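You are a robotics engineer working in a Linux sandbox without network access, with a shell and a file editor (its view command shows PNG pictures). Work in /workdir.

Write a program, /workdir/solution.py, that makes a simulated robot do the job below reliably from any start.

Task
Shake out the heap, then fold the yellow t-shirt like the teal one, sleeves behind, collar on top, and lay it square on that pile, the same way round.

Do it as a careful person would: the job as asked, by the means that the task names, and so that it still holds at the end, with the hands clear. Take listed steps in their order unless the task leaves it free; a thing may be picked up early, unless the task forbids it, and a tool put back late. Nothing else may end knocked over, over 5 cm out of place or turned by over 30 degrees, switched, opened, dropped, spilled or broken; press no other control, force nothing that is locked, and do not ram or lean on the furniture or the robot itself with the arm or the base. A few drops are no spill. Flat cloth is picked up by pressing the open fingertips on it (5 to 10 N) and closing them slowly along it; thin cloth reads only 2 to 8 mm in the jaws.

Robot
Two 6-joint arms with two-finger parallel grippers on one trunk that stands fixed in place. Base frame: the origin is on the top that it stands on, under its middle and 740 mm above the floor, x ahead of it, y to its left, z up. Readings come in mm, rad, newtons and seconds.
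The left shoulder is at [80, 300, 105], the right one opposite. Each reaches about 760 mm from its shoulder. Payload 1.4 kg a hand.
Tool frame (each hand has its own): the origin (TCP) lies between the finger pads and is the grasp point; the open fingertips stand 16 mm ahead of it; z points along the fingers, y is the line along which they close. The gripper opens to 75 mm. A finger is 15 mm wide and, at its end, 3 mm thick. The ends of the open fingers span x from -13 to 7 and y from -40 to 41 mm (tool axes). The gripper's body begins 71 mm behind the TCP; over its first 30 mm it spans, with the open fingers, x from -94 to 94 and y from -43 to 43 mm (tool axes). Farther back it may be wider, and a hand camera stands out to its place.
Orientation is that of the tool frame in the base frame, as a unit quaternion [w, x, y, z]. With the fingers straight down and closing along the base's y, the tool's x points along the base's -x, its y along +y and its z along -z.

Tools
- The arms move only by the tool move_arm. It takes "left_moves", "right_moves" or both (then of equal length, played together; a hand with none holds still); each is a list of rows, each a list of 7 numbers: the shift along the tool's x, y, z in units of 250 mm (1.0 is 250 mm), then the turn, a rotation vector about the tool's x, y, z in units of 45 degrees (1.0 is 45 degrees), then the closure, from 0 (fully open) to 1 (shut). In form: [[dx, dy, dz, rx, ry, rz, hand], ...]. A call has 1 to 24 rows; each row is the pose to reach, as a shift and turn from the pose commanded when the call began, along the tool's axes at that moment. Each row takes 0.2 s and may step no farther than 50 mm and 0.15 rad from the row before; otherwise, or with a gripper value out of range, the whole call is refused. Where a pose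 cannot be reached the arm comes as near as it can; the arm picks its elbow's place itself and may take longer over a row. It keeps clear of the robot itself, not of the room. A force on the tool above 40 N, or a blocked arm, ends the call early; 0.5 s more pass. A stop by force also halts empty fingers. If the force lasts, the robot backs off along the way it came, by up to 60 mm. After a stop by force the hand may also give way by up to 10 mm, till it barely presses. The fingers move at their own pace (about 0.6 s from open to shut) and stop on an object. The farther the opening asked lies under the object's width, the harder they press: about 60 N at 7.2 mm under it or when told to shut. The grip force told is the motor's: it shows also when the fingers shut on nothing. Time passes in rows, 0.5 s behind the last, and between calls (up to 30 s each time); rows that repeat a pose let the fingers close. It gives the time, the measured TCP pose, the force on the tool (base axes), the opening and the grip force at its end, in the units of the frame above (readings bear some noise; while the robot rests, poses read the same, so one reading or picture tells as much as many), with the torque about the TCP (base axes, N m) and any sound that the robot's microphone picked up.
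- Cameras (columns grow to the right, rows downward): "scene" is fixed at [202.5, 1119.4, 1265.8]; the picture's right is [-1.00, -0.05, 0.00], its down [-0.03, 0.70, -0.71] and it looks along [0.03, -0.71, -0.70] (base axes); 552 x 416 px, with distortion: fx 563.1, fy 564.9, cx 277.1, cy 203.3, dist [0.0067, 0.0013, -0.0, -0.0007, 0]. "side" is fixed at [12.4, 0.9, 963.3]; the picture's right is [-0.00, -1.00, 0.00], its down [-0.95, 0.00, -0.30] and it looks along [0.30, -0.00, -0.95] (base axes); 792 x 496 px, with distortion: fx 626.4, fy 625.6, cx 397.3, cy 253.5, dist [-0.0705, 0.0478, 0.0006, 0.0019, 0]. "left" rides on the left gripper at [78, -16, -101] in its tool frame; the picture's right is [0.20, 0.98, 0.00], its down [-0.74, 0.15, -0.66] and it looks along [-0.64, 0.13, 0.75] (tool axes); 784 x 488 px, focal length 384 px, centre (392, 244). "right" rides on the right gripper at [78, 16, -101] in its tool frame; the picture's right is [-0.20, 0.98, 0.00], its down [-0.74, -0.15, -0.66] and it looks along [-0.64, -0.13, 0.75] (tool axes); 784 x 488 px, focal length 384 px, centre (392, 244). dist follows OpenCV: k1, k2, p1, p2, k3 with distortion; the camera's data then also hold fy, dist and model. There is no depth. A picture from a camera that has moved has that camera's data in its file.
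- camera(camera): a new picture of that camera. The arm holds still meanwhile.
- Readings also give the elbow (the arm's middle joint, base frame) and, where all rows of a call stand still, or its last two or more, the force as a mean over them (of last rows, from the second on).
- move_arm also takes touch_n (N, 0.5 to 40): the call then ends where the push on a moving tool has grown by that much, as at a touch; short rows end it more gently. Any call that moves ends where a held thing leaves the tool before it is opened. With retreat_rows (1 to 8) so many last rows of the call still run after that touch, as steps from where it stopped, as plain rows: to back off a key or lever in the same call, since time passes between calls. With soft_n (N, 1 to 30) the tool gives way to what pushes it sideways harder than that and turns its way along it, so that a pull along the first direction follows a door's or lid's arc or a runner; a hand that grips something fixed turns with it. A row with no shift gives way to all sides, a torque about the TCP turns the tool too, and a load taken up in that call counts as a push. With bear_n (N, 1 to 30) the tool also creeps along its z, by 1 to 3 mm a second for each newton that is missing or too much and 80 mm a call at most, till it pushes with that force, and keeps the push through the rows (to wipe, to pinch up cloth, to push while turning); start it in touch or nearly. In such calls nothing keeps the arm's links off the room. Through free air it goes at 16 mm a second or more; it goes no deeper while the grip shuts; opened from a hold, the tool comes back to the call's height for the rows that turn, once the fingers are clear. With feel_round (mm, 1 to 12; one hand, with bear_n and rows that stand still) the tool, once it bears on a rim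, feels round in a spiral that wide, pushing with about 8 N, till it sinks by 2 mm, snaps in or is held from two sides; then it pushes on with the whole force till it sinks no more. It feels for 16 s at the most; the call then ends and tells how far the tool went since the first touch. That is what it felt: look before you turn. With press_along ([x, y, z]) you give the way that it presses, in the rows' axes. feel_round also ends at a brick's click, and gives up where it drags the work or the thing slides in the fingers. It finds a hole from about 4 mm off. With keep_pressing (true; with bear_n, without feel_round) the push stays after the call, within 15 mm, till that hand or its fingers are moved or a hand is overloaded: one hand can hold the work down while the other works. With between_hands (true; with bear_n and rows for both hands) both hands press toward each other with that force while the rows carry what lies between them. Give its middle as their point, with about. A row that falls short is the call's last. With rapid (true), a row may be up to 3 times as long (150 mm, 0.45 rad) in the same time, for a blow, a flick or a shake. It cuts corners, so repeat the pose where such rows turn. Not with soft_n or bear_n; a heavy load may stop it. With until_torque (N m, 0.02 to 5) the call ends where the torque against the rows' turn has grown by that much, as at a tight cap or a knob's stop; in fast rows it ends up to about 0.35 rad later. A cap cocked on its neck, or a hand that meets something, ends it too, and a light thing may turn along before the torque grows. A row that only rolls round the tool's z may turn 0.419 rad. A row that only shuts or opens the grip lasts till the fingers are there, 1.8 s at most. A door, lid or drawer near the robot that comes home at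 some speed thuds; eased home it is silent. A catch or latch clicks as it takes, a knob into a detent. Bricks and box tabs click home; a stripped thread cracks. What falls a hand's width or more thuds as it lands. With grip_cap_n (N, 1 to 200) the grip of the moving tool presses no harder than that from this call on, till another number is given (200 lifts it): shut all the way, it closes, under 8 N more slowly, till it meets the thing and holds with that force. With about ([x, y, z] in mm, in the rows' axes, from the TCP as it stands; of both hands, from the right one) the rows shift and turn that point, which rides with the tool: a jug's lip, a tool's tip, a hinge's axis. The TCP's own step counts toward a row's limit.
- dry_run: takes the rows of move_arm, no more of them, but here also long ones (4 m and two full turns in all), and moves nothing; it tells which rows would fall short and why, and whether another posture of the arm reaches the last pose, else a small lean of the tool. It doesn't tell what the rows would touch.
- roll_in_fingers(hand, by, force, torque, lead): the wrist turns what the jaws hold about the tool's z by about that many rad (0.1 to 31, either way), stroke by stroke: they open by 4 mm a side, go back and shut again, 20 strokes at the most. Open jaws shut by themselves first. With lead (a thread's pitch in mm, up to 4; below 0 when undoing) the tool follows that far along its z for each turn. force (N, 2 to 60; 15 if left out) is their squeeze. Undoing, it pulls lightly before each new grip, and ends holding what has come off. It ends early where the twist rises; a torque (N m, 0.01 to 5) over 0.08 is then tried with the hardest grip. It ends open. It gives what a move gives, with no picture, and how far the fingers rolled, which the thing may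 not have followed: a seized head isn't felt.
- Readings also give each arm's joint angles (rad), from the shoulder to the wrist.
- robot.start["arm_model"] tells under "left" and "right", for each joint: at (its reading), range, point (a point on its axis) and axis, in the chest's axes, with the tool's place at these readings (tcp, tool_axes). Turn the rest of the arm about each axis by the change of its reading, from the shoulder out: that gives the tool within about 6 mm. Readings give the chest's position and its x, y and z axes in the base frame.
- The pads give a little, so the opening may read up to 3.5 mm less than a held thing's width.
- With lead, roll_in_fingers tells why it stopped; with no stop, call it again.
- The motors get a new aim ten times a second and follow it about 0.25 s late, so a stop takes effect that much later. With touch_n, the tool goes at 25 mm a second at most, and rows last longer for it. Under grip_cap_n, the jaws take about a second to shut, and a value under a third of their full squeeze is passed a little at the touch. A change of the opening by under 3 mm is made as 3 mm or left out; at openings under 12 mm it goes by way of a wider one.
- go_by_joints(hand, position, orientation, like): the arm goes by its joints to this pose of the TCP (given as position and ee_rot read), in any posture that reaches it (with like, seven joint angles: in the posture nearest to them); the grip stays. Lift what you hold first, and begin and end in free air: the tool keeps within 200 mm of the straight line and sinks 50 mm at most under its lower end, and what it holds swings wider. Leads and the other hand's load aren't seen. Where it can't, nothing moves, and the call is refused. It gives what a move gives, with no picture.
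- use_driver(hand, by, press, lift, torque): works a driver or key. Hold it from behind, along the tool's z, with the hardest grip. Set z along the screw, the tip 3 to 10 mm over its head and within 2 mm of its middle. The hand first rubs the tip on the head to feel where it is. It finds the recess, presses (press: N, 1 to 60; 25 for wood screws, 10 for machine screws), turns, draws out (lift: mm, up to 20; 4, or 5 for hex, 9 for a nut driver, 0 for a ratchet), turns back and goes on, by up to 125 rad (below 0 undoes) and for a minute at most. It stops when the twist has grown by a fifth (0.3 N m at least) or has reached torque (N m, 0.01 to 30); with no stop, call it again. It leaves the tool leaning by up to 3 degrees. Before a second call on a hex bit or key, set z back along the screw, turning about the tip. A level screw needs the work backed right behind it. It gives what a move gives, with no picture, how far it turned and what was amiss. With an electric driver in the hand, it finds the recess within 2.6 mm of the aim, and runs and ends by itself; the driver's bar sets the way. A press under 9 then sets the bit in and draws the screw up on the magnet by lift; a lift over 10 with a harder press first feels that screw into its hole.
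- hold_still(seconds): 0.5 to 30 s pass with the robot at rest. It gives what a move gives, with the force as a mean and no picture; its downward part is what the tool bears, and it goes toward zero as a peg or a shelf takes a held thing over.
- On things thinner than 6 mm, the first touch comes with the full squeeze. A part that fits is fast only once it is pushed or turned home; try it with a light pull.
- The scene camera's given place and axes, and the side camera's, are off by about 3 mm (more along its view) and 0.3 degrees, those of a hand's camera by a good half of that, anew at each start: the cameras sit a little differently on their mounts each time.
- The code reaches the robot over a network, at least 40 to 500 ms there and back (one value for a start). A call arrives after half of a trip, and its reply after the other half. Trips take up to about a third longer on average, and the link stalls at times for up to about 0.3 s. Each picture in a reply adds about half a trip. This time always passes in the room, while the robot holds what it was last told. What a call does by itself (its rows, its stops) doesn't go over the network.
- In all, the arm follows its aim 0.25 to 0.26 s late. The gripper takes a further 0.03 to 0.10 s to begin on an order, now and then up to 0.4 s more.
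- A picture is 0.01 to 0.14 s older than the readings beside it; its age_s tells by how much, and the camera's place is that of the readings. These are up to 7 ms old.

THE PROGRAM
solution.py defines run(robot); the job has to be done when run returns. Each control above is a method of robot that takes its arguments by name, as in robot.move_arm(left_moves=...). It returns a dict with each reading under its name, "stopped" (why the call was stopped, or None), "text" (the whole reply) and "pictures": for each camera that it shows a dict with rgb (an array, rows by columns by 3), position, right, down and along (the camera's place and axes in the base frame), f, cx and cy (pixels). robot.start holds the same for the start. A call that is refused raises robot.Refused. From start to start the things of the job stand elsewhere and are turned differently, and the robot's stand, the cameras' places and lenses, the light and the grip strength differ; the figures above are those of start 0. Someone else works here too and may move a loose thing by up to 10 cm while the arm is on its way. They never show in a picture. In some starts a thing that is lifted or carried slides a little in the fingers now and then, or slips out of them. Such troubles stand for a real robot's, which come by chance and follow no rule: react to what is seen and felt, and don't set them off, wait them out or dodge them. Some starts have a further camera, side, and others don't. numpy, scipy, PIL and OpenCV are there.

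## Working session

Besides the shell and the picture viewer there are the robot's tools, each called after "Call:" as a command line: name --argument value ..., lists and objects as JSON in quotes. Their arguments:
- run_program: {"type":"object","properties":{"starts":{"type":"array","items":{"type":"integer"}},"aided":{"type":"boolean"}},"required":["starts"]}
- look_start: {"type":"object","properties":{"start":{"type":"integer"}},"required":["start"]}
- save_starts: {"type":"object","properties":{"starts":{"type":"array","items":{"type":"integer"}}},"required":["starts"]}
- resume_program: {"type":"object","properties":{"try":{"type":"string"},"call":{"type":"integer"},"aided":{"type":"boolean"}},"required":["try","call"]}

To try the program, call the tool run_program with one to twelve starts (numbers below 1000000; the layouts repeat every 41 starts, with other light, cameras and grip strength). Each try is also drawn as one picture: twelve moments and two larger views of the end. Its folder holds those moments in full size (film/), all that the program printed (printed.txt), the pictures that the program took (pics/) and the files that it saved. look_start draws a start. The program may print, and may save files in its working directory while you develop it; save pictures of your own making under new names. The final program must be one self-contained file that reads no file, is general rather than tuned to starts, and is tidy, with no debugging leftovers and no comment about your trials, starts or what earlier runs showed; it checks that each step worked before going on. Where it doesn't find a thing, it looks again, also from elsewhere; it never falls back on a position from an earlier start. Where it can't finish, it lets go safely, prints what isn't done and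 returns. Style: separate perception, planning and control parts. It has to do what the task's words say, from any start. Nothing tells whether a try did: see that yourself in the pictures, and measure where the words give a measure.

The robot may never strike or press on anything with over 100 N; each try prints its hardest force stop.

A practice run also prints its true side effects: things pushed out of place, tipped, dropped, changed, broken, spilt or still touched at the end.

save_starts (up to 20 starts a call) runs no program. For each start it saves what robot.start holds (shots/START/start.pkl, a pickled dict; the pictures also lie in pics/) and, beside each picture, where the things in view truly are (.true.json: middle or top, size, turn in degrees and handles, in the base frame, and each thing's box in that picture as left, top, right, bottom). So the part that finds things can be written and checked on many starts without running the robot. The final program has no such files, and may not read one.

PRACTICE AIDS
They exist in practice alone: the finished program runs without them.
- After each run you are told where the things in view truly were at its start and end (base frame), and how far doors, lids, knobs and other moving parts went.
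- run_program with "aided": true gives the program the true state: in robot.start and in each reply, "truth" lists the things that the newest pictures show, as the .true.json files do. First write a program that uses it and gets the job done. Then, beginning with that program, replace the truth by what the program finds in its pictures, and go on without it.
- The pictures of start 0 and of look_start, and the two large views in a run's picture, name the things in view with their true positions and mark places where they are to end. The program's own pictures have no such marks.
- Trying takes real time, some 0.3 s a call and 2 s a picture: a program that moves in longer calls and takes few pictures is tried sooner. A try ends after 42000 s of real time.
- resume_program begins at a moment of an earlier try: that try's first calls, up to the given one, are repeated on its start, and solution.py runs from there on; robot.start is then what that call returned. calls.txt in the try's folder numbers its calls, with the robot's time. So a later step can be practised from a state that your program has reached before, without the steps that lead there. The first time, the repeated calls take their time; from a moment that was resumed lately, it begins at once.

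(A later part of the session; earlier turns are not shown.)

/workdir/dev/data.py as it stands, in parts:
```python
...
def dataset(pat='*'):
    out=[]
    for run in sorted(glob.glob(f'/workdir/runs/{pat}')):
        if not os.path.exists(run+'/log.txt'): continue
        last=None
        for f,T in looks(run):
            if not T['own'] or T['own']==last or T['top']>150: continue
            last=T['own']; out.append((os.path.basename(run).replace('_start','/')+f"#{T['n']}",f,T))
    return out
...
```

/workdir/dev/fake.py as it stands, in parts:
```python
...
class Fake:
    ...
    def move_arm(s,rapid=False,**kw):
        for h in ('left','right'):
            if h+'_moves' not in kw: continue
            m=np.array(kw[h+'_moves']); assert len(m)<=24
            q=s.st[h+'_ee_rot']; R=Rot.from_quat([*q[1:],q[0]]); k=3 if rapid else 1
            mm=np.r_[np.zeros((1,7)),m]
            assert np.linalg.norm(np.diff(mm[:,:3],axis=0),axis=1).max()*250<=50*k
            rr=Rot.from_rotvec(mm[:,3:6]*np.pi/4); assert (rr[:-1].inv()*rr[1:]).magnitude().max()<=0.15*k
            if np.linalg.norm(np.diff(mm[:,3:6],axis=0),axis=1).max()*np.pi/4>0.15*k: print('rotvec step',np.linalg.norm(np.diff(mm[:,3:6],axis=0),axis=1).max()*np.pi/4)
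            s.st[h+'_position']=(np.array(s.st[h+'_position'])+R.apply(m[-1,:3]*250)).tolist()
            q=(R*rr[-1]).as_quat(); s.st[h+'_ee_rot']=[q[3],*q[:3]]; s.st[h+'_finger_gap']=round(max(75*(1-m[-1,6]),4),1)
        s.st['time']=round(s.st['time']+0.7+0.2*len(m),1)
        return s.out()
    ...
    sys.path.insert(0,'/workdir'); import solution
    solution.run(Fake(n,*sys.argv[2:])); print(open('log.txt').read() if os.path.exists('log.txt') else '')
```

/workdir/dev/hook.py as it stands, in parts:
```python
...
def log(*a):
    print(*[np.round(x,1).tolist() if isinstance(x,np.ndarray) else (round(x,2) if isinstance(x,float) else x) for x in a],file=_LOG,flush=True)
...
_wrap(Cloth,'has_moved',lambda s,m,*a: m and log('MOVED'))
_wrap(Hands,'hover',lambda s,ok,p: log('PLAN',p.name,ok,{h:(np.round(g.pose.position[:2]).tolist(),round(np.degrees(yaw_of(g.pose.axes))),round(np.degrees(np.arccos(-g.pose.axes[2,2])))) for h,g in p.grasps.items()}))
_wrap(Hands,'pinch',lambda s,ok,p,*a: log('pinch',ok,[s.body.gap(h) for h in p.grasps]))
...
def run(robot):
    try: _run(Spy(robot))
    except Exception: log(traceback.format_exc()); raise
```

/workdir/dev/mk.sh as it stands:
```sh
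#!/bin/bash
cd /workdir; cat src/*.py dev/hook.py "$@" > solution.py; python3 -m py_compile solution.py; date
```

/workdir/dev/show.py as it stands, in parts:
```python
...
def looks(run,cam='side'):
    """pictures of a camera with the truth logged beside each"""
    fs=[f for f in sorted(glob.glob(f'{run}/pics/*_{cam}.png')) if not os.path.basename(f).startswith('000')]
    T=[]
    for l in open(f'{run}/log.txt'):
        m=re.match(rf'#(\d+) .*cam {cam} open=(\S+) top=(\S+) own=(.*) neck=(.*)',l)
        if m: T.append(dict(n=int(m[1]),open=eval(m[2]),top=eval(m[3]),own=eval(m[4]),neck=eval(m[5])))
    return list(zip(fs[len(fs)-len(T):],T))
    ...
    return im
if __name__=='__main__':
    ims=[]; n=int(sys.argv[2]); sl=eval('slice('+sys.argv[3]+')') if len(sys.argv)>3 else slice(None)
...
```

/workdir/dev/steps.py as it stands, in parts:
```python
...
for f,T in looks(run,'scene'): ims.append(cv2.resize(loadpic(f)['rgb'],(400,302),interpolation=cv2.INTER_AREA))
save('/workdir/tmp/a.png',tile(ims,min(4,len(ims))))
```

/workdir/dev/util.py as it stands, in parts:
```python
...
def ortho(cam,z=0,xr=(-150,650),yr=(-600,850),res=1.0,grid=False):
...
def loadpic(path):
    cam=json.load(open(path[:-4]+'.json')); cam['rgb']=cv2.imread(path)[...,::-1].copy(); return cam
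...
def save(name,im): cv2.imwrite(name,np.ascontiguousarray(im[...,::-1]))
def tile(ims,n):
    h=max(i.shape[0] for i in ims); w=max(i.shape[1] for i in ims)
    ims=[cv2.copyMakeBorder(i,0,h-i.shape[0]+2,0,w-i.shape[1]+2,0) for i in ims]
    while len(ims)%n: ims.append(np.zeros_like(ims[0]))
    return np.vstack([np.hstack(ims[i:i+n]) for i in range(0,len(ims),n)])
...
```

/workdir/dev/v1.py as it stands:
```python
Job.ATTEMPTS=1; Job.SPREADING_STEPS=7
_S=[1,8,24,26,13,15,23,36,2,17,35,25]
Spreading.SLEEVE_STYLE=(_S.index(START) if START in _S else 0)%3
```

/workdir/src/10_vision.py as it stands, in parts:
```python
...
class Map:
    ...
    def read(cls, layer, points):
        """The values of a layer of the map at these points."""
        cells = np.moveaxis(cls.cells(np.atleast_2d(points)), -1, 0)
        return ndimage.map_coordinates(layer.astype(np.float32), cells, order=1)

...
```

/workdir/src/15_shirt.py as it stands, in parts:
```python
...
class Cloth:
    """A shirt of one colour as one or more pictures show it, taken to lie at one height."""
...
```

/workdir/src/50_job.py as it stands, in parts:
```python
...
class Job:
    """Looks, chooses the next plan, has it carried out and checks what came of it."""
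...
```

```bash
cd /workdir && sed -i "s/s.st\[h+'_finger_gap'\]=round(max(75\*(1-m\[-1,6\]),4),1)/s.st[h+'_finger_gap']=round(max(75*(1-m[-1,6]),4),1); s.st[h+'_finger_force']=50.*(m[-1,6]>.95)/" dev/fake.py && sed -i 's/np.arccos(-g.pose.axes\[2,2\])/np.arccos(min(1,-g.pose.axes[2,2]))/' dev/hook.py && python3 - <<'EOF'
s=open('/workdir/dev/fake.py').read()
s=s.replace("    solution.run(Fake(n","    if os.environ.get('NOPRINT'): solution.Cloth.shows_print=lambda s: False\n    if os.environ.get('STEPS'): solution.Job.SPREADING_STEPS=int(os.environ['STEPS'])\n    if os.environ.get('EXEC'): exec(os.environ['EXEC'],solution.__dict__)\n    solution.run(Fake(n")
open('/workdir/dev/fake.py','w').write(s)
EOF
dev/mk.sh dev/v1.py; for a in "8 009 4" "8 009 12" "24 009 12" "8 009 27" "26 009 27" ; do echo "== $a"; STEPS=1 NOPRINT=1 python3 dev/fake.py $a 2>&1 | cut -c1-170 | grep -v "cam side\|^fit\|go_by" | tail -n +4; done; NOPRINT=1 EXEC="Cloth.folded_box=lambda s: Box(np.array([216.,504]),-AHEAD,229,189); _b=Cloth.box; Cloth.box=lambda s,u: Box(np.array([325.,30]),u,220,185) if s.height>10 else Box(np.array([340.,0]),u,430,185); Job.look_at_pile=lambda s,c,h: (s.hands.uncover_pile(),Cloth([s.body.picture('side')],is_yellow,h))[1]" python3 dev/fake.py 8 017 13 2>&1 | cut -c1-170 | grep -v "cam side\|^fit\|go_by"
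```

```text
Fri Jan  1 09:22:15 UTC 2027
== 8 009 4
#5 t=9.0 real 0 move_arm n=9 | r [386, -332, 120] gap 38.0 F [0, 0, -1]  
PLAN drag True {'right': ([386.0, -332.0], -1, 0)}
#7 t=11.9 real 0 move_arm n=11 | r [386, -332, 29] gap 4 F [0, 0, -1]  
pinch True [4]
#8 t=17.4 real 0 move_arm n=24 | r [367, -48, 122] gap 4 F [0, 0, -1]  
#9 t=19.1 real 0 move_arm n=5 | r [320, 120, 28] gap 4 F [0, 0, -1]  
follow True [4]
#10 t=21.2 real 0 move_arm n=7 | r [312, 147, 103] gap 33.0 F [0, 0, -1]  

== 8 009 12
#5 t=9.6 real 0 move_arm n=12 | l [301, 93, 120] gap 42.0 F [0, 1, 0] | r [327, -327, 120] gap 42.0 F [0, 0, -1]  
PLAN ends True {'left': ([301.0, 93.0], -1, 0), 'right': ([327.0, -327.0], -18, 0)}
#7 t=12.5 real 0 move_arm n=11 | l [301, 93, 29] gap 4 F [0, 1, 0] | r [327, -327, 30] gap 4 F [0, 0, -1]  
pinch True [4, 4]
#8 t=16.0 real 0 move_arm n=14 | l [420, 160, 385] gap 4 F [0, 1, 0] | r [420, -250, 385] gap 4 F [0, 0, -1]  
#9 t=17.7 real 0 move_arm n=5 | l [420, 160, 385] gap 4 F [0, 1, 0] | r [420, -250, 385] gap 4 F [0, 0, -1]  
#10 t=22.2 real 0 move_arm n=19 | l [188, 160, 26] gap 4 F [0, 1, 0] | r [188, -250, 26] gap 4 F [0, 0, -1]  
follow True [4, 4]
#11 t=24.3 real 0 move_arm n=7 | l [180, 184, 101] gap 33.0 F [0, 1, 0] | r [180, -274, 101] gap 33.0 F [0, 0, -1]  

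== 24 009 12
#5 t=10.0 real 0 move_arm n=14 | l [386, 269, 153] gap 51.9 F [0, -1, 0] | r [314, -402, 153] gap 51.9 F [0, 0, 0]  
#6 t=11.9 real 0 move_arm n=6 | l [350, 102, 120] gap 42.0 F [0, -1, 0] | r [333, -323, 120] gap 42.0 F [0, 0, 0]  
PLAN ends True {'left': ([350.0, 102.0], -92, 0), 'right': ([333.0, -323.0], -92, 0)}
#8 t=14.8 real 0 move_arm n=11 | l [350, 102, 28] gap 4 F [0, -1, 0] | r [333, -323, 30] gap 4 F [0, 0, 0]  
pinch True [4, 4]
#9 t=18.5 real 0 move_arm n=15 | l [420, 163, 385] gap 4 F [0, -1, 0] | r [420, -253, 385] gap 4 F [0, 0, 0]  
#10 t=20.2 real 0 move_arm n=5 | l [420, 163, 385] gap 4 F [0, -1, 0] | r [420, -253, 385] gap 4 F [0, 0, 0]  
#11 t=24.9 real 0 move_arm n=20 | l [188, 163, 26] gap 4 F [0, -1, 0] | r [188, -253, 26] gap 4 F [0, 0, 0]  
follow True [4, 4]
#12 t=27.0 real 0 move_arm n=7 | l [180, 187, 101] gap 33.0 F [0, -1, 0] | r [180, -277, 101] gap 33.0 F [0, 0, 0]  

== 8 009 27
#5 t=10.8 real 0 move_arm n=18 | l [509, 43, 120] gap 42.0 F [0, 1, 0] | r [472, -253, 120] gap 42.0 F [0, 0, -1]  
PLAN hem True {'left': ([509.0, 43.0], -52, 20), 'right': ([472.0, -253.0], 38, 0)}
#7 t=13.7 real 0 move_arm n=11 | l [509, 43, 24] gap 4 F [0, 1, 0] | r [472, -253, 26] gap 4 F [0, 0, -1]  
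pinch True [4, 4]
#8 t=19.2 real 0 move_arm n=24 | l [575, 148, 260] gap 4 F [0, 1, 0] | r [575, -148, 260] gap 4 F [0, 0, -1]  
#9 t=22.9 real 0 move_arm n=15 | l [150, 148, 26] gap 4 F [0, 1, 0] | r [150, -148, 26] gap 4 F [0, 0, -1]  
follow True [4, 4]
#10 t=25.0 real 0 move_arm n=7 | l [130, 164, 101] gap 33.0 F [0, 1, 0] | r [130, -164, 101] gap 33.0 F [0, 0, -1]  

== 26 009 27
#5 t=10.4 real 0 move_arm n=16 | l [441, 63, 120] gap 42.0 F [0, 0, -1] | r [159, -294, 120] gap 42.0 F [0, 1, 0]  
PLAN ends True {'left': ([441.0, 63.0], -43, 0), 'right': ([159.0, -294.0], -48, 0)}
#7 t=13.3 real 0 move_arm n=11 | l [441, 63, 25] gap 4 F [0, 0, -1] | r [159, -294, 35] gap 4 F [0, 1, 0]  
pinch True [4, 4]
#8 t=16.8 real 0 move_arm n=14 | l [331, 144, 208] gap 4 F [0, 0, -1] | r [269, -266, 210] gap 4 F [0, 1, 0]  
#9 t=20.1 real 0 move_arm n=13 | l [420, 172, 385] gap 4 F [0, 0, -1] | r [420, -262, 385] gap 4 F [0, 1, 0]  
#10 t=21.8 real 0 move_arm n=5 | l [420, 172, 385] gap 4 F [0, 0, -1] | r [420, -262, 385] gap 4 F [0, 1, 0]  
#11 t=26.9 real 0 move_arm n=22 | l [188, 173, 26] gap 4 F [0, 0, -1] | r [188, -262, 26] gap 4 F [0, 1, 0]  
follow True [4, 4]
#12 t=29.2 real 0 move_arm n=8 | l [180, 197, 101] gap 33.0 F [0, 0, -1] | r [180, -286, 101] gap 33.0 F [0, 1, 0]  

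Not done: the yellow t-shirt is folded but not on the pile (the attempts are used up).
#1 t=2.5 real 0 move_arm n=9 | l [190, 540, 230] gap 75.0 F [0, 1, 0] | r [190, -540, 230] gap 75.0 F [0, 0, -1]  
LOOK
#5 t=11.0 real 0 move_arm n=19 | l [468, 169, 80] gap 40.0 F [0, 1, 0] | r [124, 127, 80] gap 40.0 F [0, 0, -1]  
PLAN side True {'left': ([468.0, 169.0], -32, 0), 'right': ([124.0, 127.0], 48, 25)}
#7 t=13.9 real 0 move_arm n=11 | l [468, 169, 26] gap 4 F [0, 1, 0] | r [124, 127, 26] gap 4 F [0, 0, -1]  
pinch True [4, 4]
#8 t=16.8 real 0 move_arm n=11 | l [476, 17, 36] gap 4 F [0, 1, 0] | r [130, 19, 30] gap 4 F [0, 0, -1]  
follow True [4, 4]
#9 t=18.9 real 0 move_arm n=7 | l [478, -13, 111] gap 33.0 F [0, 1, 0] | r [131, -11, 105] gap 33.0 F [0, 0, -1]  
#10 t=21.2 real 0 move_arm n=8 | l [466, 199, 130] gap 40.0 F [0, 1, 0] | r [200, -50, 130] gap 40.0 F [0, 0, -1]  
#11 t=24.7 real 0 move_arm n=14 | l [190, 540, 230] gap 40.0 F [0, 1, 0] | r [190, -540, 230] gap 40.0 F [0, 0, -1]  
LOOK
#13 t=29.2 real 0 move_arm n=19 | l [130, -152, 80] gap 40.0 F [0, 1, 0] | r [488, -164, 80] gap 40.0 F [0, 0, -1]  
PLAN side True {'right': ([488.0, -164.0], 38, 0), 'left': ([130.0, -152.0], -42, 25)}
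#15 t=32.1 real 0 move_arm n=11 | l [130, -152, 25] gap 4 F [0, 1, 0] | r [488, -164, 25] gap 4 F [0, 0, -1]  
pinch True [4, 4]
#16 t=35.4 real 0 move_arm n=13 | l [125, -44, 30] gap 4 F [0, 1, 0] | r [480, 1, 36] gap 4 F [0, 0, -1]  
follow True [4, 4]
#17 t=37.5 real 0 move_arm n=7 | l [123, -14, 105] gap 33.0 F [0, 1, 0] | r [478, 31, 111] gap 33.0 F [0, 0, -1]  
#18 t=40.0 real 0 move_arm n=9 | l [200, 50, 130] gap 40.0 F [0, 1, 0] | r [490, -194, 130] gap 40.0 F [0, 0, -1]  
#19 t=43.5 real 0 move_arm n=14 | l [190, 540, 230] gap 40.0 F [0, 1, 0] | r [190, -540, 230] gap 40.0 F [0, 0, -1]  
LOOK
#21 t=47.0 real 0 move_arm n=14 | l [292, 220, 163] gap 41.3 F [0, 1, 0] | r [292, -237, 163] gap 41.3 F [0, 0, -1]  
#22 t=49.5 real 0 move_arm n=9 | l [119, 48, 80] gap 42.0 F [0, 1, 0] | r [124, -76, 80] gap 42.0 F [0, 0, -1]  
PLAN half True {'left': ([119.0, 48.0], -96, 30), 'right': ([124.0, -76.0], 104, 30)}
#24 t=52.4 real 0 move_arm n=11 | l [119, 48, 31] gap 4 F [0, 1, 0] | r [124, -76, 31] gap 4 F [0, 0, -1]  
pinch True [4, 4]
#25 t=55.9 real 0 move_arm n=14 | l [517, 73, 42] gap 4 F [0, 1, 0] | r [525, -51, 42] gap 4 F [0, 0, -1]  
follow True [4, 4]
#26 t=58.0 real 0 move_arm n=7 | l [539, 75, 117] gap 33.0 F [0, 1, 0] | r [546, -49, 117] gap 33.0 F [0, 0, -1]  
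#27 t=59.1 real 0 move_arm n=2 | l [468, 118, 130] gap 37.5 F [0, 1, 0] | r [482, -101, 130] gap 37.5 F [0, 0, -1]  
#28 t=62.8 real 0 move_arm n=15 | l [331, 485, 198] gap 37.5 F [0, 1, 0] | r [337, -487, 198] gap 37.5 F [0, 0, -1]  
#29 t=64.9 real 0 move_arm n=7 | l [190, 540, 230] gap 37.5 F [0, 1, 0] | r [190, -540, 230] gap 37.5 F [0, 0, -1]  
LOOK
#31 t=68.4 real 0 move_arm n=14 | l [325, 268, 157] gap 12.5 F [0, 1, 0] | r [352, -244, 157] gap 12.5 F [0, 0, -1]  
#32 t=72.3 real 0 move_arm n=16 | l [276, 136, 120] gap 4 F [0, 1, 0] | r [255, -63, 120] gap 4 F [0, 0, -1]  
#33 t=76.0 real 0 move_arm n=15 | l [296, 437, 195] gap 4 F [0, 1, 0] | r [315, -424, 195] gap 4 F [0, 0, -1]  
#34 t=78.1 real 0 move_arm n=7 | l [190, 540, 230] gap 4 F [0, 1, 0] | r [190, -540, 230] gap 4 F [0, 0, -1]  
LOOK
#36 t=82.4 real 0 move_arm n=18 | l [323, -20, 204] gap 4 F [0, 1, 0] | r [190, -540, 230] gap 4 F [0, 0, -1]  
#37 t=83.7 real 0 move_arm n=3 | l [215, -110, 200] gap 4 F [0, 1, 0] | r [190, -540, 230] gap 4 F [0, 0, -1]  
#39 t=87.2 real 0 move_arm n=14 | l [376, -6, 138] gap 46.7 F [0, 1, 0]  
#40 t=88.7 real 0 move_arm n=4 | l [413, 36, 120] gap 60.0 F [0, 1, 0]  
PLAN lift True {'left': ([413.0, 36.0], 71, 0)}
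#42 t=91.6 real 0 move_arm n=11 | l [413, 36, 26] gap 4 F [0, 1, 0]  
pinch True [4]
#43 t=94.9 real 0 move_arm n=13 | l [265, 26, 288] gap 4 F [0, 1, 0]  
follow True [4]
#44 t=100.4 real 0 move_arm n=24 | l [295, 504, 231] gap 4 F [0, 1, 0]  
#45 t=103.7 real 0 move_arm n=13 | l [146, 504, 80] gap 4 F [0, 1, 0]  
follow True [4]
#46 t=105.8 real 0 move_arm n=7 | l [118, 504, 155] gap 33.0 F [0, 1, 0]  
#47 t=110.1 real 0 move_arm n=18 | l [366, 60, 190] gap 33.0 F [0, 1, 0] | r [190, -540, 230] gap 4 F [0, 0, -1]  
#48 t=111.8 real 0 move_arm n=5 | l [215, -110, 200] gap 33.0 F [0, 1, 0] | r [190, -540, 230] gap 4 F [0, 0, -1]  
```

Call:
run_program --starts '[1,8,24,26,13,15,23,36,2,17,35,25]' --aided true

```text
start 1: the program ran to its end; ended at 122 s after 51 calls; force stops 0; side effects: none; picture: runs/020_start1/film.png
truly, at the start (base frame, mm): yellow t-shirt middle [333.0, -221.0, 32.0], its own corners (two of the hem, then the upper outer ends) [[254.0, -225.0, 1.0], [326.0, -216.0, 1.0], [382.0, -319.0, 1.0], [278.0, -144.0, 1.0]], the middle of its top edge [417.0, -243.0, 5.0], 20% lying open; folded teal t-shirt middle [330.0, 400.0, 31.0], turned 66.0 degrees; folded red t-shirt middle [332.0, 391.0, 10.0], turned 64.0 degrees
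truly, at the end (base frame, mm): yellow t-shirt middle [350.0, 14.0, 4.0], its own corners (two of the hem, then the upper outer ends) [[126.0, -115.0, 11.0], [134.0, 155.0, 10.0], [472.0, 174.0, 21.0], [476.0, -129.0, 21.0]], the middle of its top edge [547.0, 2.0, -8.0], 92% lying open; folded teal t-shirt middle [330.0, 400.0, 31.0], turned 66.0 degrees; folded red t-shirt middle [332.0, 391.0, 10.0], turned 64.0 degrees
Not done: the yellow t-shirt is not folded (the attempts are used up).

start 8: the program ran to its end; ended at 193 s after 75 calls; force stops 0; side effects: none; picture: runs/020_start8/film.png
truly, at the start (base frame, mm): yellow t-shirt middle [333.0, -221.0, 32.0], its own corners (two of the hem, then the upper outer ends) [[254.0, -225.0, 1.0], [326.0, -216.0, 1.0], [382.0, -319.0, 1.0], [278.0, -144.0, 1.0]], the middle of its top edge [417.0, -243.0, 5.0], 20% lying open; folded teal t-shirt middle [300.0, 417.0, 31.0], turned 68.0 degrees; folded red t-shirt middle [301.0, 409.0, 10.0], turned 66.0 degrees
truly, at the end (base frame, mm): yellow t-shirt middle [341.0, -7.0, 12.0], its own corners (two of the hem, then the upper outer ends) [[122.0, -25.0, 16.0], [152.0, 24.0, 19.0], [468.0, 52.0, 15.0], [453.0, 47.0, 40.0]], the middle of its top edge [531.0, 34.0, 2.0], 35% lying open; folded red t-shirt middle [301.0, 409.0, 10.0], turned 66.0 degrees; folded teal t-shirt middle [300.0, 417.0, 31.0], turned 68.0 degrees
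Not done: the yellow t-shirt is not folded (the attempts are used up).

start 24: the program ran to its end; ended at 158 s after 66 calls; force stops 0; side effects: none; picture: runs/020_start24/film.png
truly, at the start (base frame, mm): yellow t-shirt middle [333.0, -221.0, 32.0], its own corners (two of the hem, then the upper outer ends) [[254.0, -225.0, 1.0], [326.0, -216.0, 1.0], [382.0, -319.0, 1.0], [278.0, -144.0, 1.0]], the middle of its top edge [417.0, -243.0, 5.0], 20% lying open; folded teal t-shirt middle [284.0, 406.0, 31.0], turned 65.0 degrees; folded red t-shirt middle [286.0, 397.0, 10.0], turned 62.0 degrees
truly, at the end (base frame, mm): yellow t-shirt middle [343.0, -31.0, 7.0], its own corners (two of the hem, then the upper outer ends) [[113.0, -136.0, 3.0], [135.0, 35.0, 19.0], [484.0, 54.0, 16.0], [461.0, -128.0, 19.0]], the middle of its top edge [537.0, 19.0, 2.0], 59% lying open; folded red t-shirt middle [286.0, 397.0, 10.0], turned 62.0 degrees; folded teal t-shirt middle [284.0, 406.0, 31.0], turned 65.0 degrees
Not done: the yellow t-shirt is not folded (the attempts are used up).

start 26: the program ran to its end; ended at 232 s after 89 calls; force stops 0; side effects: none; picture: runs/020_start26/film.png
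truly, at the start (base frame, mm): yellow t-shirt middle [333.0, -221.0, 32.0], its own corners (two of the hem, then the upper outer ends) [[254.0, -225.0, 1.0], [326.0, -216.0, 1.0], [382.0, -319.0, 1.0], [278.0, -144.0, 1.0]], the middle of its top edge [417.0, -243.0, 5.0], 20% lying open; folded teal t-shirt middle [335.0, 362.0, 31.0], turned 101.0 degrees; folded red t-shirt middle [336.0, 353.0, 10.0], turned 99.0 degrees
truly, at the end (base frame, mm): yellow t-shirt middle [400.0, 327.0, 51.0], its own corners (two of the hem, then the upper outer ends) [[348.0, 421.0, 92.0], [342.0, 449.0, 43.0], [433.0, 275.0, 41.0], [404.0, 237.0, 33.0]], the middle of its top edge [462.0, 187.0, 2.0], 25% lying open
Not done: the yellow t-shirt is folded but not on the pile (the attempts are used up).

start 13: the program ran to its end; ended at 121 s after 51 calls; force stops 0; side effects: none; picture: runs/020_start13/film.png
truly, at the start (base frame, mm): yellow t-shirt middle [327.0, -239.0, 32.0], its own corners (two of the hem, then the upper outer ends) [[406.0, -235.0, 1.0], [334.0, -244.0, 1.0], [278.0, -141.0, 1.0], [382.0, -316.0, 1.0]], the middle of its top edge [243.0, -217.0, 5.0], 21% lying open; folded teal t-shirt middle [322.0, 374.0, 31.0], turned 121.0 degrees; folded red t-shirt middle [326.0, 376.0, 10.0], turned 119.0 degrees
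truly, at the end (base frame, mm): yellow t-shirt middle [333.0, -27.0, 7.0], its own corners (two of the hem, then the upper outer ends) [[111.0, -116.0, 10.0], [124.0, 52.0, 16.0], [436.0, -10.0, 39.0], [450.0, -166.0, 19.0]], the middle of its top edge [532.0, 8.0, 3.0], 63% lying open; folded teal t-shirt middle [322.0, 374.0, 31.0], turned 121.0 degrees; folded red t-shirt middle [326.0, 376.0, 10.0], turned 119.0 degrees
Not done: the yellow t-shirt is not folded (the attempts are used up).

start 15: the program ran to its end; ended at 139 s after 56 calls; force stops 0; side effects: none; picture: runs/020_start15/film.png
truly, at the start (base frame, mm): yellow t-shirt middle [327.0, -239.0, 32.0], its own corners (two of the hem, then the upper outer ends) [[406.0, -235.0, 1.0], [334.0, -244.0, 1.0], [278.0, -141.0, 1.0], [382.0, -316.0, 1.0]], the middle of its top edge [243.0, -217.0, 5.0], 21% lying open; folded teal t-shirt middle [267.0, 451.0, 31.0], turned 102.0 degrees; folded red t-shirt middle [267.0, 442.0, 10.0], turned 99.0 degrees
truly, at the end (base frame, mm): yellow t-shirt middle [351.0, -25.0, 7.0], its own corners (two of the hem, then the upper outer ends) [[123.0, -135.0, 8.0], [148.0, 24.0, 27.0], [438.0, -13.0, 19.0], [479.0, -103.0, 14.0]], the middle of its top edge [545.0, 12.0, -8.0], 64% lying open; folded teal t-shirt middle [267.0, 451.0, 31.0], turned 102.0 degrees; folded red t-shirt middle [267.0, 442.0, 10.0], turned 99.0 degrees
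Not done: the yellow t-shirt is not folded (the attempts are used up).

start 23: the program ran to its end; ended at 158 s after 67 calls; force stops 0; side effects: none; picture: runs/020_start23/film.png
truly, at the start (base frame, mm): yellow t-shirt middle [327.0, -139.0, 32.0], its own corners (two of the hem, then the upper outer ends) [[406.0, -135.0, 1.0], [334.0, -144.0, 1.0], [278.0, -41.0, 1.0], [382.0, -216.0, 1.0]], the middle of its top edge [243.0, -117.0, 5.0], 21% lying open; folded red t-shirt middle [246.0, 563.0, 10.0], turned 68.0 degrees; folded teal t-shirt middle [244.0, 570.0, 31.0], turned 70.0 degrees
truly, at the end (base frame, mm): yellow t-shirt middle [354.0, 10.0, 11.0], its own corners (two of the hem, then the upper outer ends) [[144.0, 9.0, 14.0], [147.0, 1.0, 11.0], [486.0, 48.0, 22.0], [498.0, 29.0, 17.0]], the middle of its top edge [547.0, 5.0, -11.0], 40% lying open
Not done: the yellow t-shirt is not folded (the attempts are used up).

start 36: the program ran to its end; ended at 147 s after 66 calls; force stops 0; side effects: none; picture: runs/020_start36/film.png
truly, at the start (base frame, mm): yellow t-shirt middle [327.0, -239.0, 32.0], its own corners (two of the hem, then the upper outer ends) [[406.0, -235.0, 1.0], [334.0, -244.0, 1.0], [278.0, -141.0, 1.0], [382.0, -316.0, 1.0]], the middle of its top edge [243.0, -217.0, 5.0], 21% lying open; folded teal t-shirt middle [297.0, 417.0, 31.0], turned 112.0 degrees; folded red t-shirt middle [300.0, 413.0, 10.0], turned 109.0 degrees
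truly, at the end (base frame, mm): yellow t-shirt middle [347.0, 5.0, 12.0], its own corners (two of the hem, then the upper outer ends) [[116.0, -8.0, 26.0], [144.0, 29.0, 26.0], [451.0, -2.0, 23.0], [462.0, 43.0, 42.0]], the middle of its top edge [545.0, 12.0, -5.0], 35% lying open; folded teal t-shirt middle [297.0, 417.0, 31.0], turned 112.0 degrees; folded red t-shirt middle [300.0, 413.0, 10.0], turned 109.0 degrees
Not done: the yellow t-shirt is not folded (the attempts are used up).

start 2: the program ran to its end; ended at 174 s after 66 calls; force stops 0; side effects: none; picture: runs/020_start2/film.png
truly, at the start (base frame, mm): yellow t-shirt middle [327.0, -139.0, 32.0], its own corners (two of the hem, then the upper outer ends) [[406.0, -135.0, 1.0], [334.0, -144.0, 1.0], [278.0, -41.0, 1.0], [382.0, -216.0, 1.0]], the middle of its top edge [243.0, -117.0, 5.0], 21% lying open; folded teal t-shirt middle [244.0, 514.0, 31.0], turned 95.0 degrees; folded red t-shirt middle [243.0, 508.0, 10.0], turned 92.0 degrees
truly, at the end (base frame, mm): yellow t-shirt middle [363.0, -70.0, 14.0], its own corners (two of the hem, then the upper outer ends) [[464.0, -213.0, 1.0], [291.0, -163.0, 2.0], [313.0, 161.0, 11.0], [459.0, -246.0, 17.0]], the middle of its top edge [299.0, -55.0, 21.0], 39% lying open; folded teal t-shirt middle [244.0, 514.0, 31.0], turned 95.0 degrees; folded red t-shirt middle [243.0, 508.0, 10.0], turned 92.0 degrees; linen press cord middle [-246.0, 508.0, 134.0]
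Not done: the yellow t-shirt is not shaken out (the shirt doesn't come to lie flat).

start 17: the program ran to its end; ended at 266 s after 107 calls; force stops 0; side effects: none; picture: runs/020_start17/film.png
truly, at the start (base frame, mm): yellow t-shirt middle [333.0, -121.0, 32.0], its own corners (two of the hem, then the upper outer ends) [[254.0, -125.0, 1.0], [326.0, -116.0, 1.0], [382.0, -219.0, 1.0], [278.0, -44.0, 1.0]], the middle of its top edge [417.0, -143.0, 5.0], 20% lying open; folded red t-shirt middle [214.0, 533.0, 10.0], turned 67.0 degrees; folded teal t-shirt middle [213.0, 540.0, 31.0], turned 70.0 degrees
truly, at the end (base frame, mm): yellow t-shirt middle [308.0, 496.0, 37.0], its own corners (two of the hem, then the upper outer ends) [[179.0, 514.0, 43.0], [239.0, 581.0, 43.0], [429.0, 458.0, 11.0], [397.0, 425.0, 17.0]], the middle of its top edge [407.0, 381.0, 3.0], 34% lying open
Not done: the yellow t-shirt is folded but not on the pile (the attempts are used up).

start 35: the program ran to its end; ended at 166 s after 67 calls; force stops 0; side effects: none; picture: runs/020_start35/film.png
truly, at the start (base frame, mm): yellow t-shirt middle [333.0, -121.0, 32.0], its own corners (two of the hem, then the upper outer ends) [[254.0, -125.0, 1.0], [326.0, -116.0, 1.0], [382.0, -219.0, 1.0], [278.0, -44.0, 1.0]], the middle of its top edge [417.0, -143.0, 5.0], 20% lying open; folded red t-shirt middle [217.0, 516.0, 10.0], turned 75.0 degrees; folded teal t-shirt middle [215.0, 517.0, 31.0], turned 77.0 degrees
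truly, at the end (base frame, mm): yellow t-shirt middle [334.0, -6.0, 11.0], its own corners (two of the hem, then the upper outer ends) [[123.0, -18.0, 18.0], [151.0, 35.0, 22.0], [466.0, 56.0, 20.0], [451.0, 43.0, 32.0]], the middle of its top edge [527.0, 23.0, 3.0], 37% lying open
Not done: the yellow t-shirt is not folded (the attempts are used up).

start 25: the program ran to its end; ended at 112 s after 48 calls; force stops 0; side effects: none; picture: runs/020_start25/film.png
truly, at the start (base frame, mm): yellow t-shirt middle [333.0, -221.0, 32.0], its own corners (two of the hem, then the upper outer ends) [[254.0, -225.0, 1.0], [326.0, -216.0, 1.0], [382.0, -319.0, 1.0], [278.0, -144.0, 1.0]], the middle of its top edge [417.0, -243.0, 5.0], 20% lying open; folded teal t-shirt middle [260.0, 313.0, 31.0], turned 97.0 degrees; folded red t-shirt middle [260.0, 306.0, 10.0], turned 94.0 degrees
truly, at the end (base frame, mm): yellow t-shirt middle [359.0, 10.0, 3.0], its own corners (two of the hem, then the upper outer ends) [[117.0, -127.0, 13.0], [150.0, 174.0, 8.0], [497.0, 231.0, 9.0], [463.0, -175.0, 19.0]], the middle of its top edge [549.0, -10.0, -13.0], 97% lying open; folded red t-shirt middle [260.0, 306.0, 10.0], turned 94.0 degrees; folded teal t-shirt middle [260.0, 313.0, 31.0], turned 97.0 degrees
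Not done: the yellow t-shirt is not folded (the attempts are used up).
```

```bash
cd /workdir && cat > dev/view.py <<'EOF'
"""python3 dev/view.py RUNGLOB COLS [slice] [res] [kind]: the parked looks of tries, labelled with the plan before each"""
import sys,re,os; sys.path.insert(0,'/workdir/dev')
from util import *
def shots(run):
    fs=[f for f in sorted(glob.glob(f'{run}/pics/*_side.png')) if not os.path.basename(f).startswith('000')]
    L=open(f'{run}/log.txt').read().split('\n'); out=[]; plan='start'
    for i,l in enumerate(L):
        if l.startswith('PLAN'): plan=l.split()[1]
        if l.startswith(('pinch False','follow False','MOVED')) or (l.startswith('PLAN') and l.split()[2]=='False'): plan+='!'+l[0]
        m=re.match(r'#(\d+) .*cam side open=(\S+) top=(\S+) own=(.*) neck=(.*)',l)
        if m: out.append(dict(n=int(m[1]),own=eval(m[4]),neck=eval(m[5]),plan=plan,kind=L[i+1].split(' ')[0] if L[i+1][:4] in('LOOK','PILE') else 'hover'))
    for f,o in zip(fs[len(fs)-len(out):],out): o['f']=f; o['run']=run.split('start')[-1]
    return out
def draw(o,res,xr=(70,590),yr=(-400,290),z=5):
    im=ortho(loadpic(o['f']),z=z,xr=xr,yr=yr,res=res).copy()
    if o['own']:
        for p,c in zip(o['own']+[o['neck']],[(255,0,0)]*2+[(0,0,255)]*2+[(0,160,0)]): cv2.circle(im,(int((yr[1]-p[1])/res),int((xr[1]-p[0])/res)),3,c,1,cv2.LINE_AA)
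    cv2.putText(im,f"{o['run']} #{o['n']} {o['plan']}",(2,11),0,0.42,(0,0,0),1,cv2.LINE_AA); return im
def runs(pat): return [r for p in pat.split(',') for r in sorted(glob.glob(f'/workdir/runs/{p}')) if os.path.exists(r+'/log.txt')]
if __name__=='__main__':
    n=int(sys.argv[2]); sl=eval('slice('+sys.argv[3]+')'); res=float(sys.argv[4]); ims=[]
    for run in runs(sys.argv[1]):
        S=[o for o in shots(run) if o['kind']=='LOOK']
        if len(sys.argv)>5:
            k=[i for i,o in enumerate(S) if o['plan'].startswith('side')]
            row=[draw(o,res,yr=(-250,250)) for o in (S[k[0]-1:] if k else [])[sl]]
        else: row=[draw(o,res) for o in S[sl]]
        ims+=row
        if len(sys.argv)<=6:
            while row and len(ims)%n: ims.append(np.zeros_like(row[0]))
    save('/workdir/tmp/a.png',tile(ims,n))
EOF
python3 dev/view.py "020*" 7 1,8 3.1; for d in runs/020*; do echo "$d $(grep -h '^PLAN\|^pinch F\|^follow F\|MOVED' $d/log.txt | awk '{printf "%s ", ($1=="PLAN") ? $2 ($3=="False"?"(hover!)":"") : "["$1"]"}')"; done; grep -h "^#" runs/020*/log.txt | grep -v "cam s" | grep -v "F \[[-0-9, ]*\] *$" | cut -c1-330
```

```text
runs/020_start1 drag ends ends hem side [pinch] 
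runs/020_start13 drag ends [pinch] ends hem side side [pinch] 
runs/020_start15 drag ends ends hem side side [pinch] 
runs/020_start17 drag ends ends hem hem hem side side half lift 
runs/020_start2 drag [pinch] drag ends ends ends hem drag 
runs/020_start23 drag ends ends hem side side half [pinch] 
runs/020_start24 drag ends ends hem hem side side [pinch] 
runs/020_start25 drag ends ends hem side [pinch] 
runs/020_start26 drag ends ends hem side side half lift 
runs/020_start35 drag ends ends hem side side half [pinch] 
runs/020_start36 drag ends ends hem side side half [pinch] 
runs/020_start8 drag ends ends ends hem side side half [pinch] 
#48 t=115.3 real 1 move_arm n=11 | l [121, -110, 50] gap 40.8 F [0, 0, 0] | r [472, -168, 45] gap 38.4 F [0, 0, 1]  left hand out of reach, approached as far as the arm can: row 2 (row 2: the arm would meet the robot's body; short by 9.0 mm and 0.0 rad)
#64 t=154.4 real 6 move_arm n=11 | l [108, 92, 25] gap 42.7 F [0, 7, 16] | r [159, -34, 23] gap 41.0 F [-2, -6, 18]  left hand out of reach, approached as far as the arm can: row 4 (row 4: the arm would meet the robot's body; short by 7.0 mm and 0.0 rad)
#67 t=158.1 real 1 move_arm n=10 | l [180, 76, 90] gap 42.7 F [-1, 7, -1] | r [233, -45, 81] gap 44.1 F [-4, -7, -2]  left hand out of reach, approached as far as the arm can: row 3 (row 3: the arm would meet the other arm; short by 15.0 mm and 0.0 rad)
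#29 t=74.3 real 20 move_arm n=7 | l [182, 192, 31] gap 16.9 F [0, -1, 1] | r [185, -275, 27] gap 15.7 F [1, 1, -1]  right hand out of reach, approached as far as the arm can: row 5 (row 5: the arm would meet the robot's body; short by 8.0 mm and 0.0 rad)
#64 t=161.4 real 1 move_arm n=11 | l [117, 28, 63] gap 40.9 F [1, 0, 1] | r [90, -94, 66] gap 40.6 F [0, 0, 1]  right hand out of reach, approached as far as the arm can: row 1 (row 1: the arm would meet the robot's body; short by 4.0 mm and 0.0 rad)
#67 t=165.4 real 1 move_arm n=11 | l [143, 23, 130] gap 43.9 F [-1, 2, -2] | r [110, -84, 134] gap 43.6 F [-1, -1, 0]  right hand out of reach, approached as far as the arm can: row 1 (row 1: the arm would meet the other arm; short by 5.0 mm and 0.0 rad)
#19 t=43.0 real 14 move_arm n=7 | l [184, 185, 29] gap 16.4 F [1, -2, 0] | r [188, -270, 25] gap 16.0 F [1, 0, 0]  right hand out of reach, approached as far as the arm can: row 4 (row 4: the arm would meet the robot's body; short by 7.0 mm and 0.0 rad)
#63 t=141.9 real 10 move_arm n=11 | l [94, 54, 19] gap 42.7 F [0, 0, 1] | r [172, -54, 22] gap 41.8 F [0, 0, 8]  left hand out of reach, approached as far as the arm can: row 4 (row 4: the arm would meet the robot's body; short by 7.0 mm and 0.0 rad)
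#37 t=97.5 real 24 move_arm n=7 | l [182, 190, 30] gap 16.7 F [0, -2, -1] | r [185, -275, 28] gap 15.3 F [2, 1, 0]  right hand out of reach, approached as far as the arm can: row 5 (row 5: the arm would meet the robot's body; short by 7.0 mm and 0.0 rad)
#72 t=187.6 real 12 move_arm n=11 | l [148, 6, 22] gap 42.2 F [2, 1, 8] | r [101, -110, 26] gap 40.5 F [0, -4, 11]  right hand out of reach, approached as far as the arm can: row 4 (row 4: the arm would meet the robot's body; short by 9.0 mm and 0.0 rad)
#75 t=193.2 real 1 move_arm n=11 | l [185, 30, 78] gap 42.8 F [-3, 6, -2] | r [134, -99, 86] gap 43.5 F [-1, -6, -2]  right hand out of reach, approached as far as the arm can: row 2 (row 2: the arm would meet the other arm; short by 16.0 mm and 0.0 rad)
```

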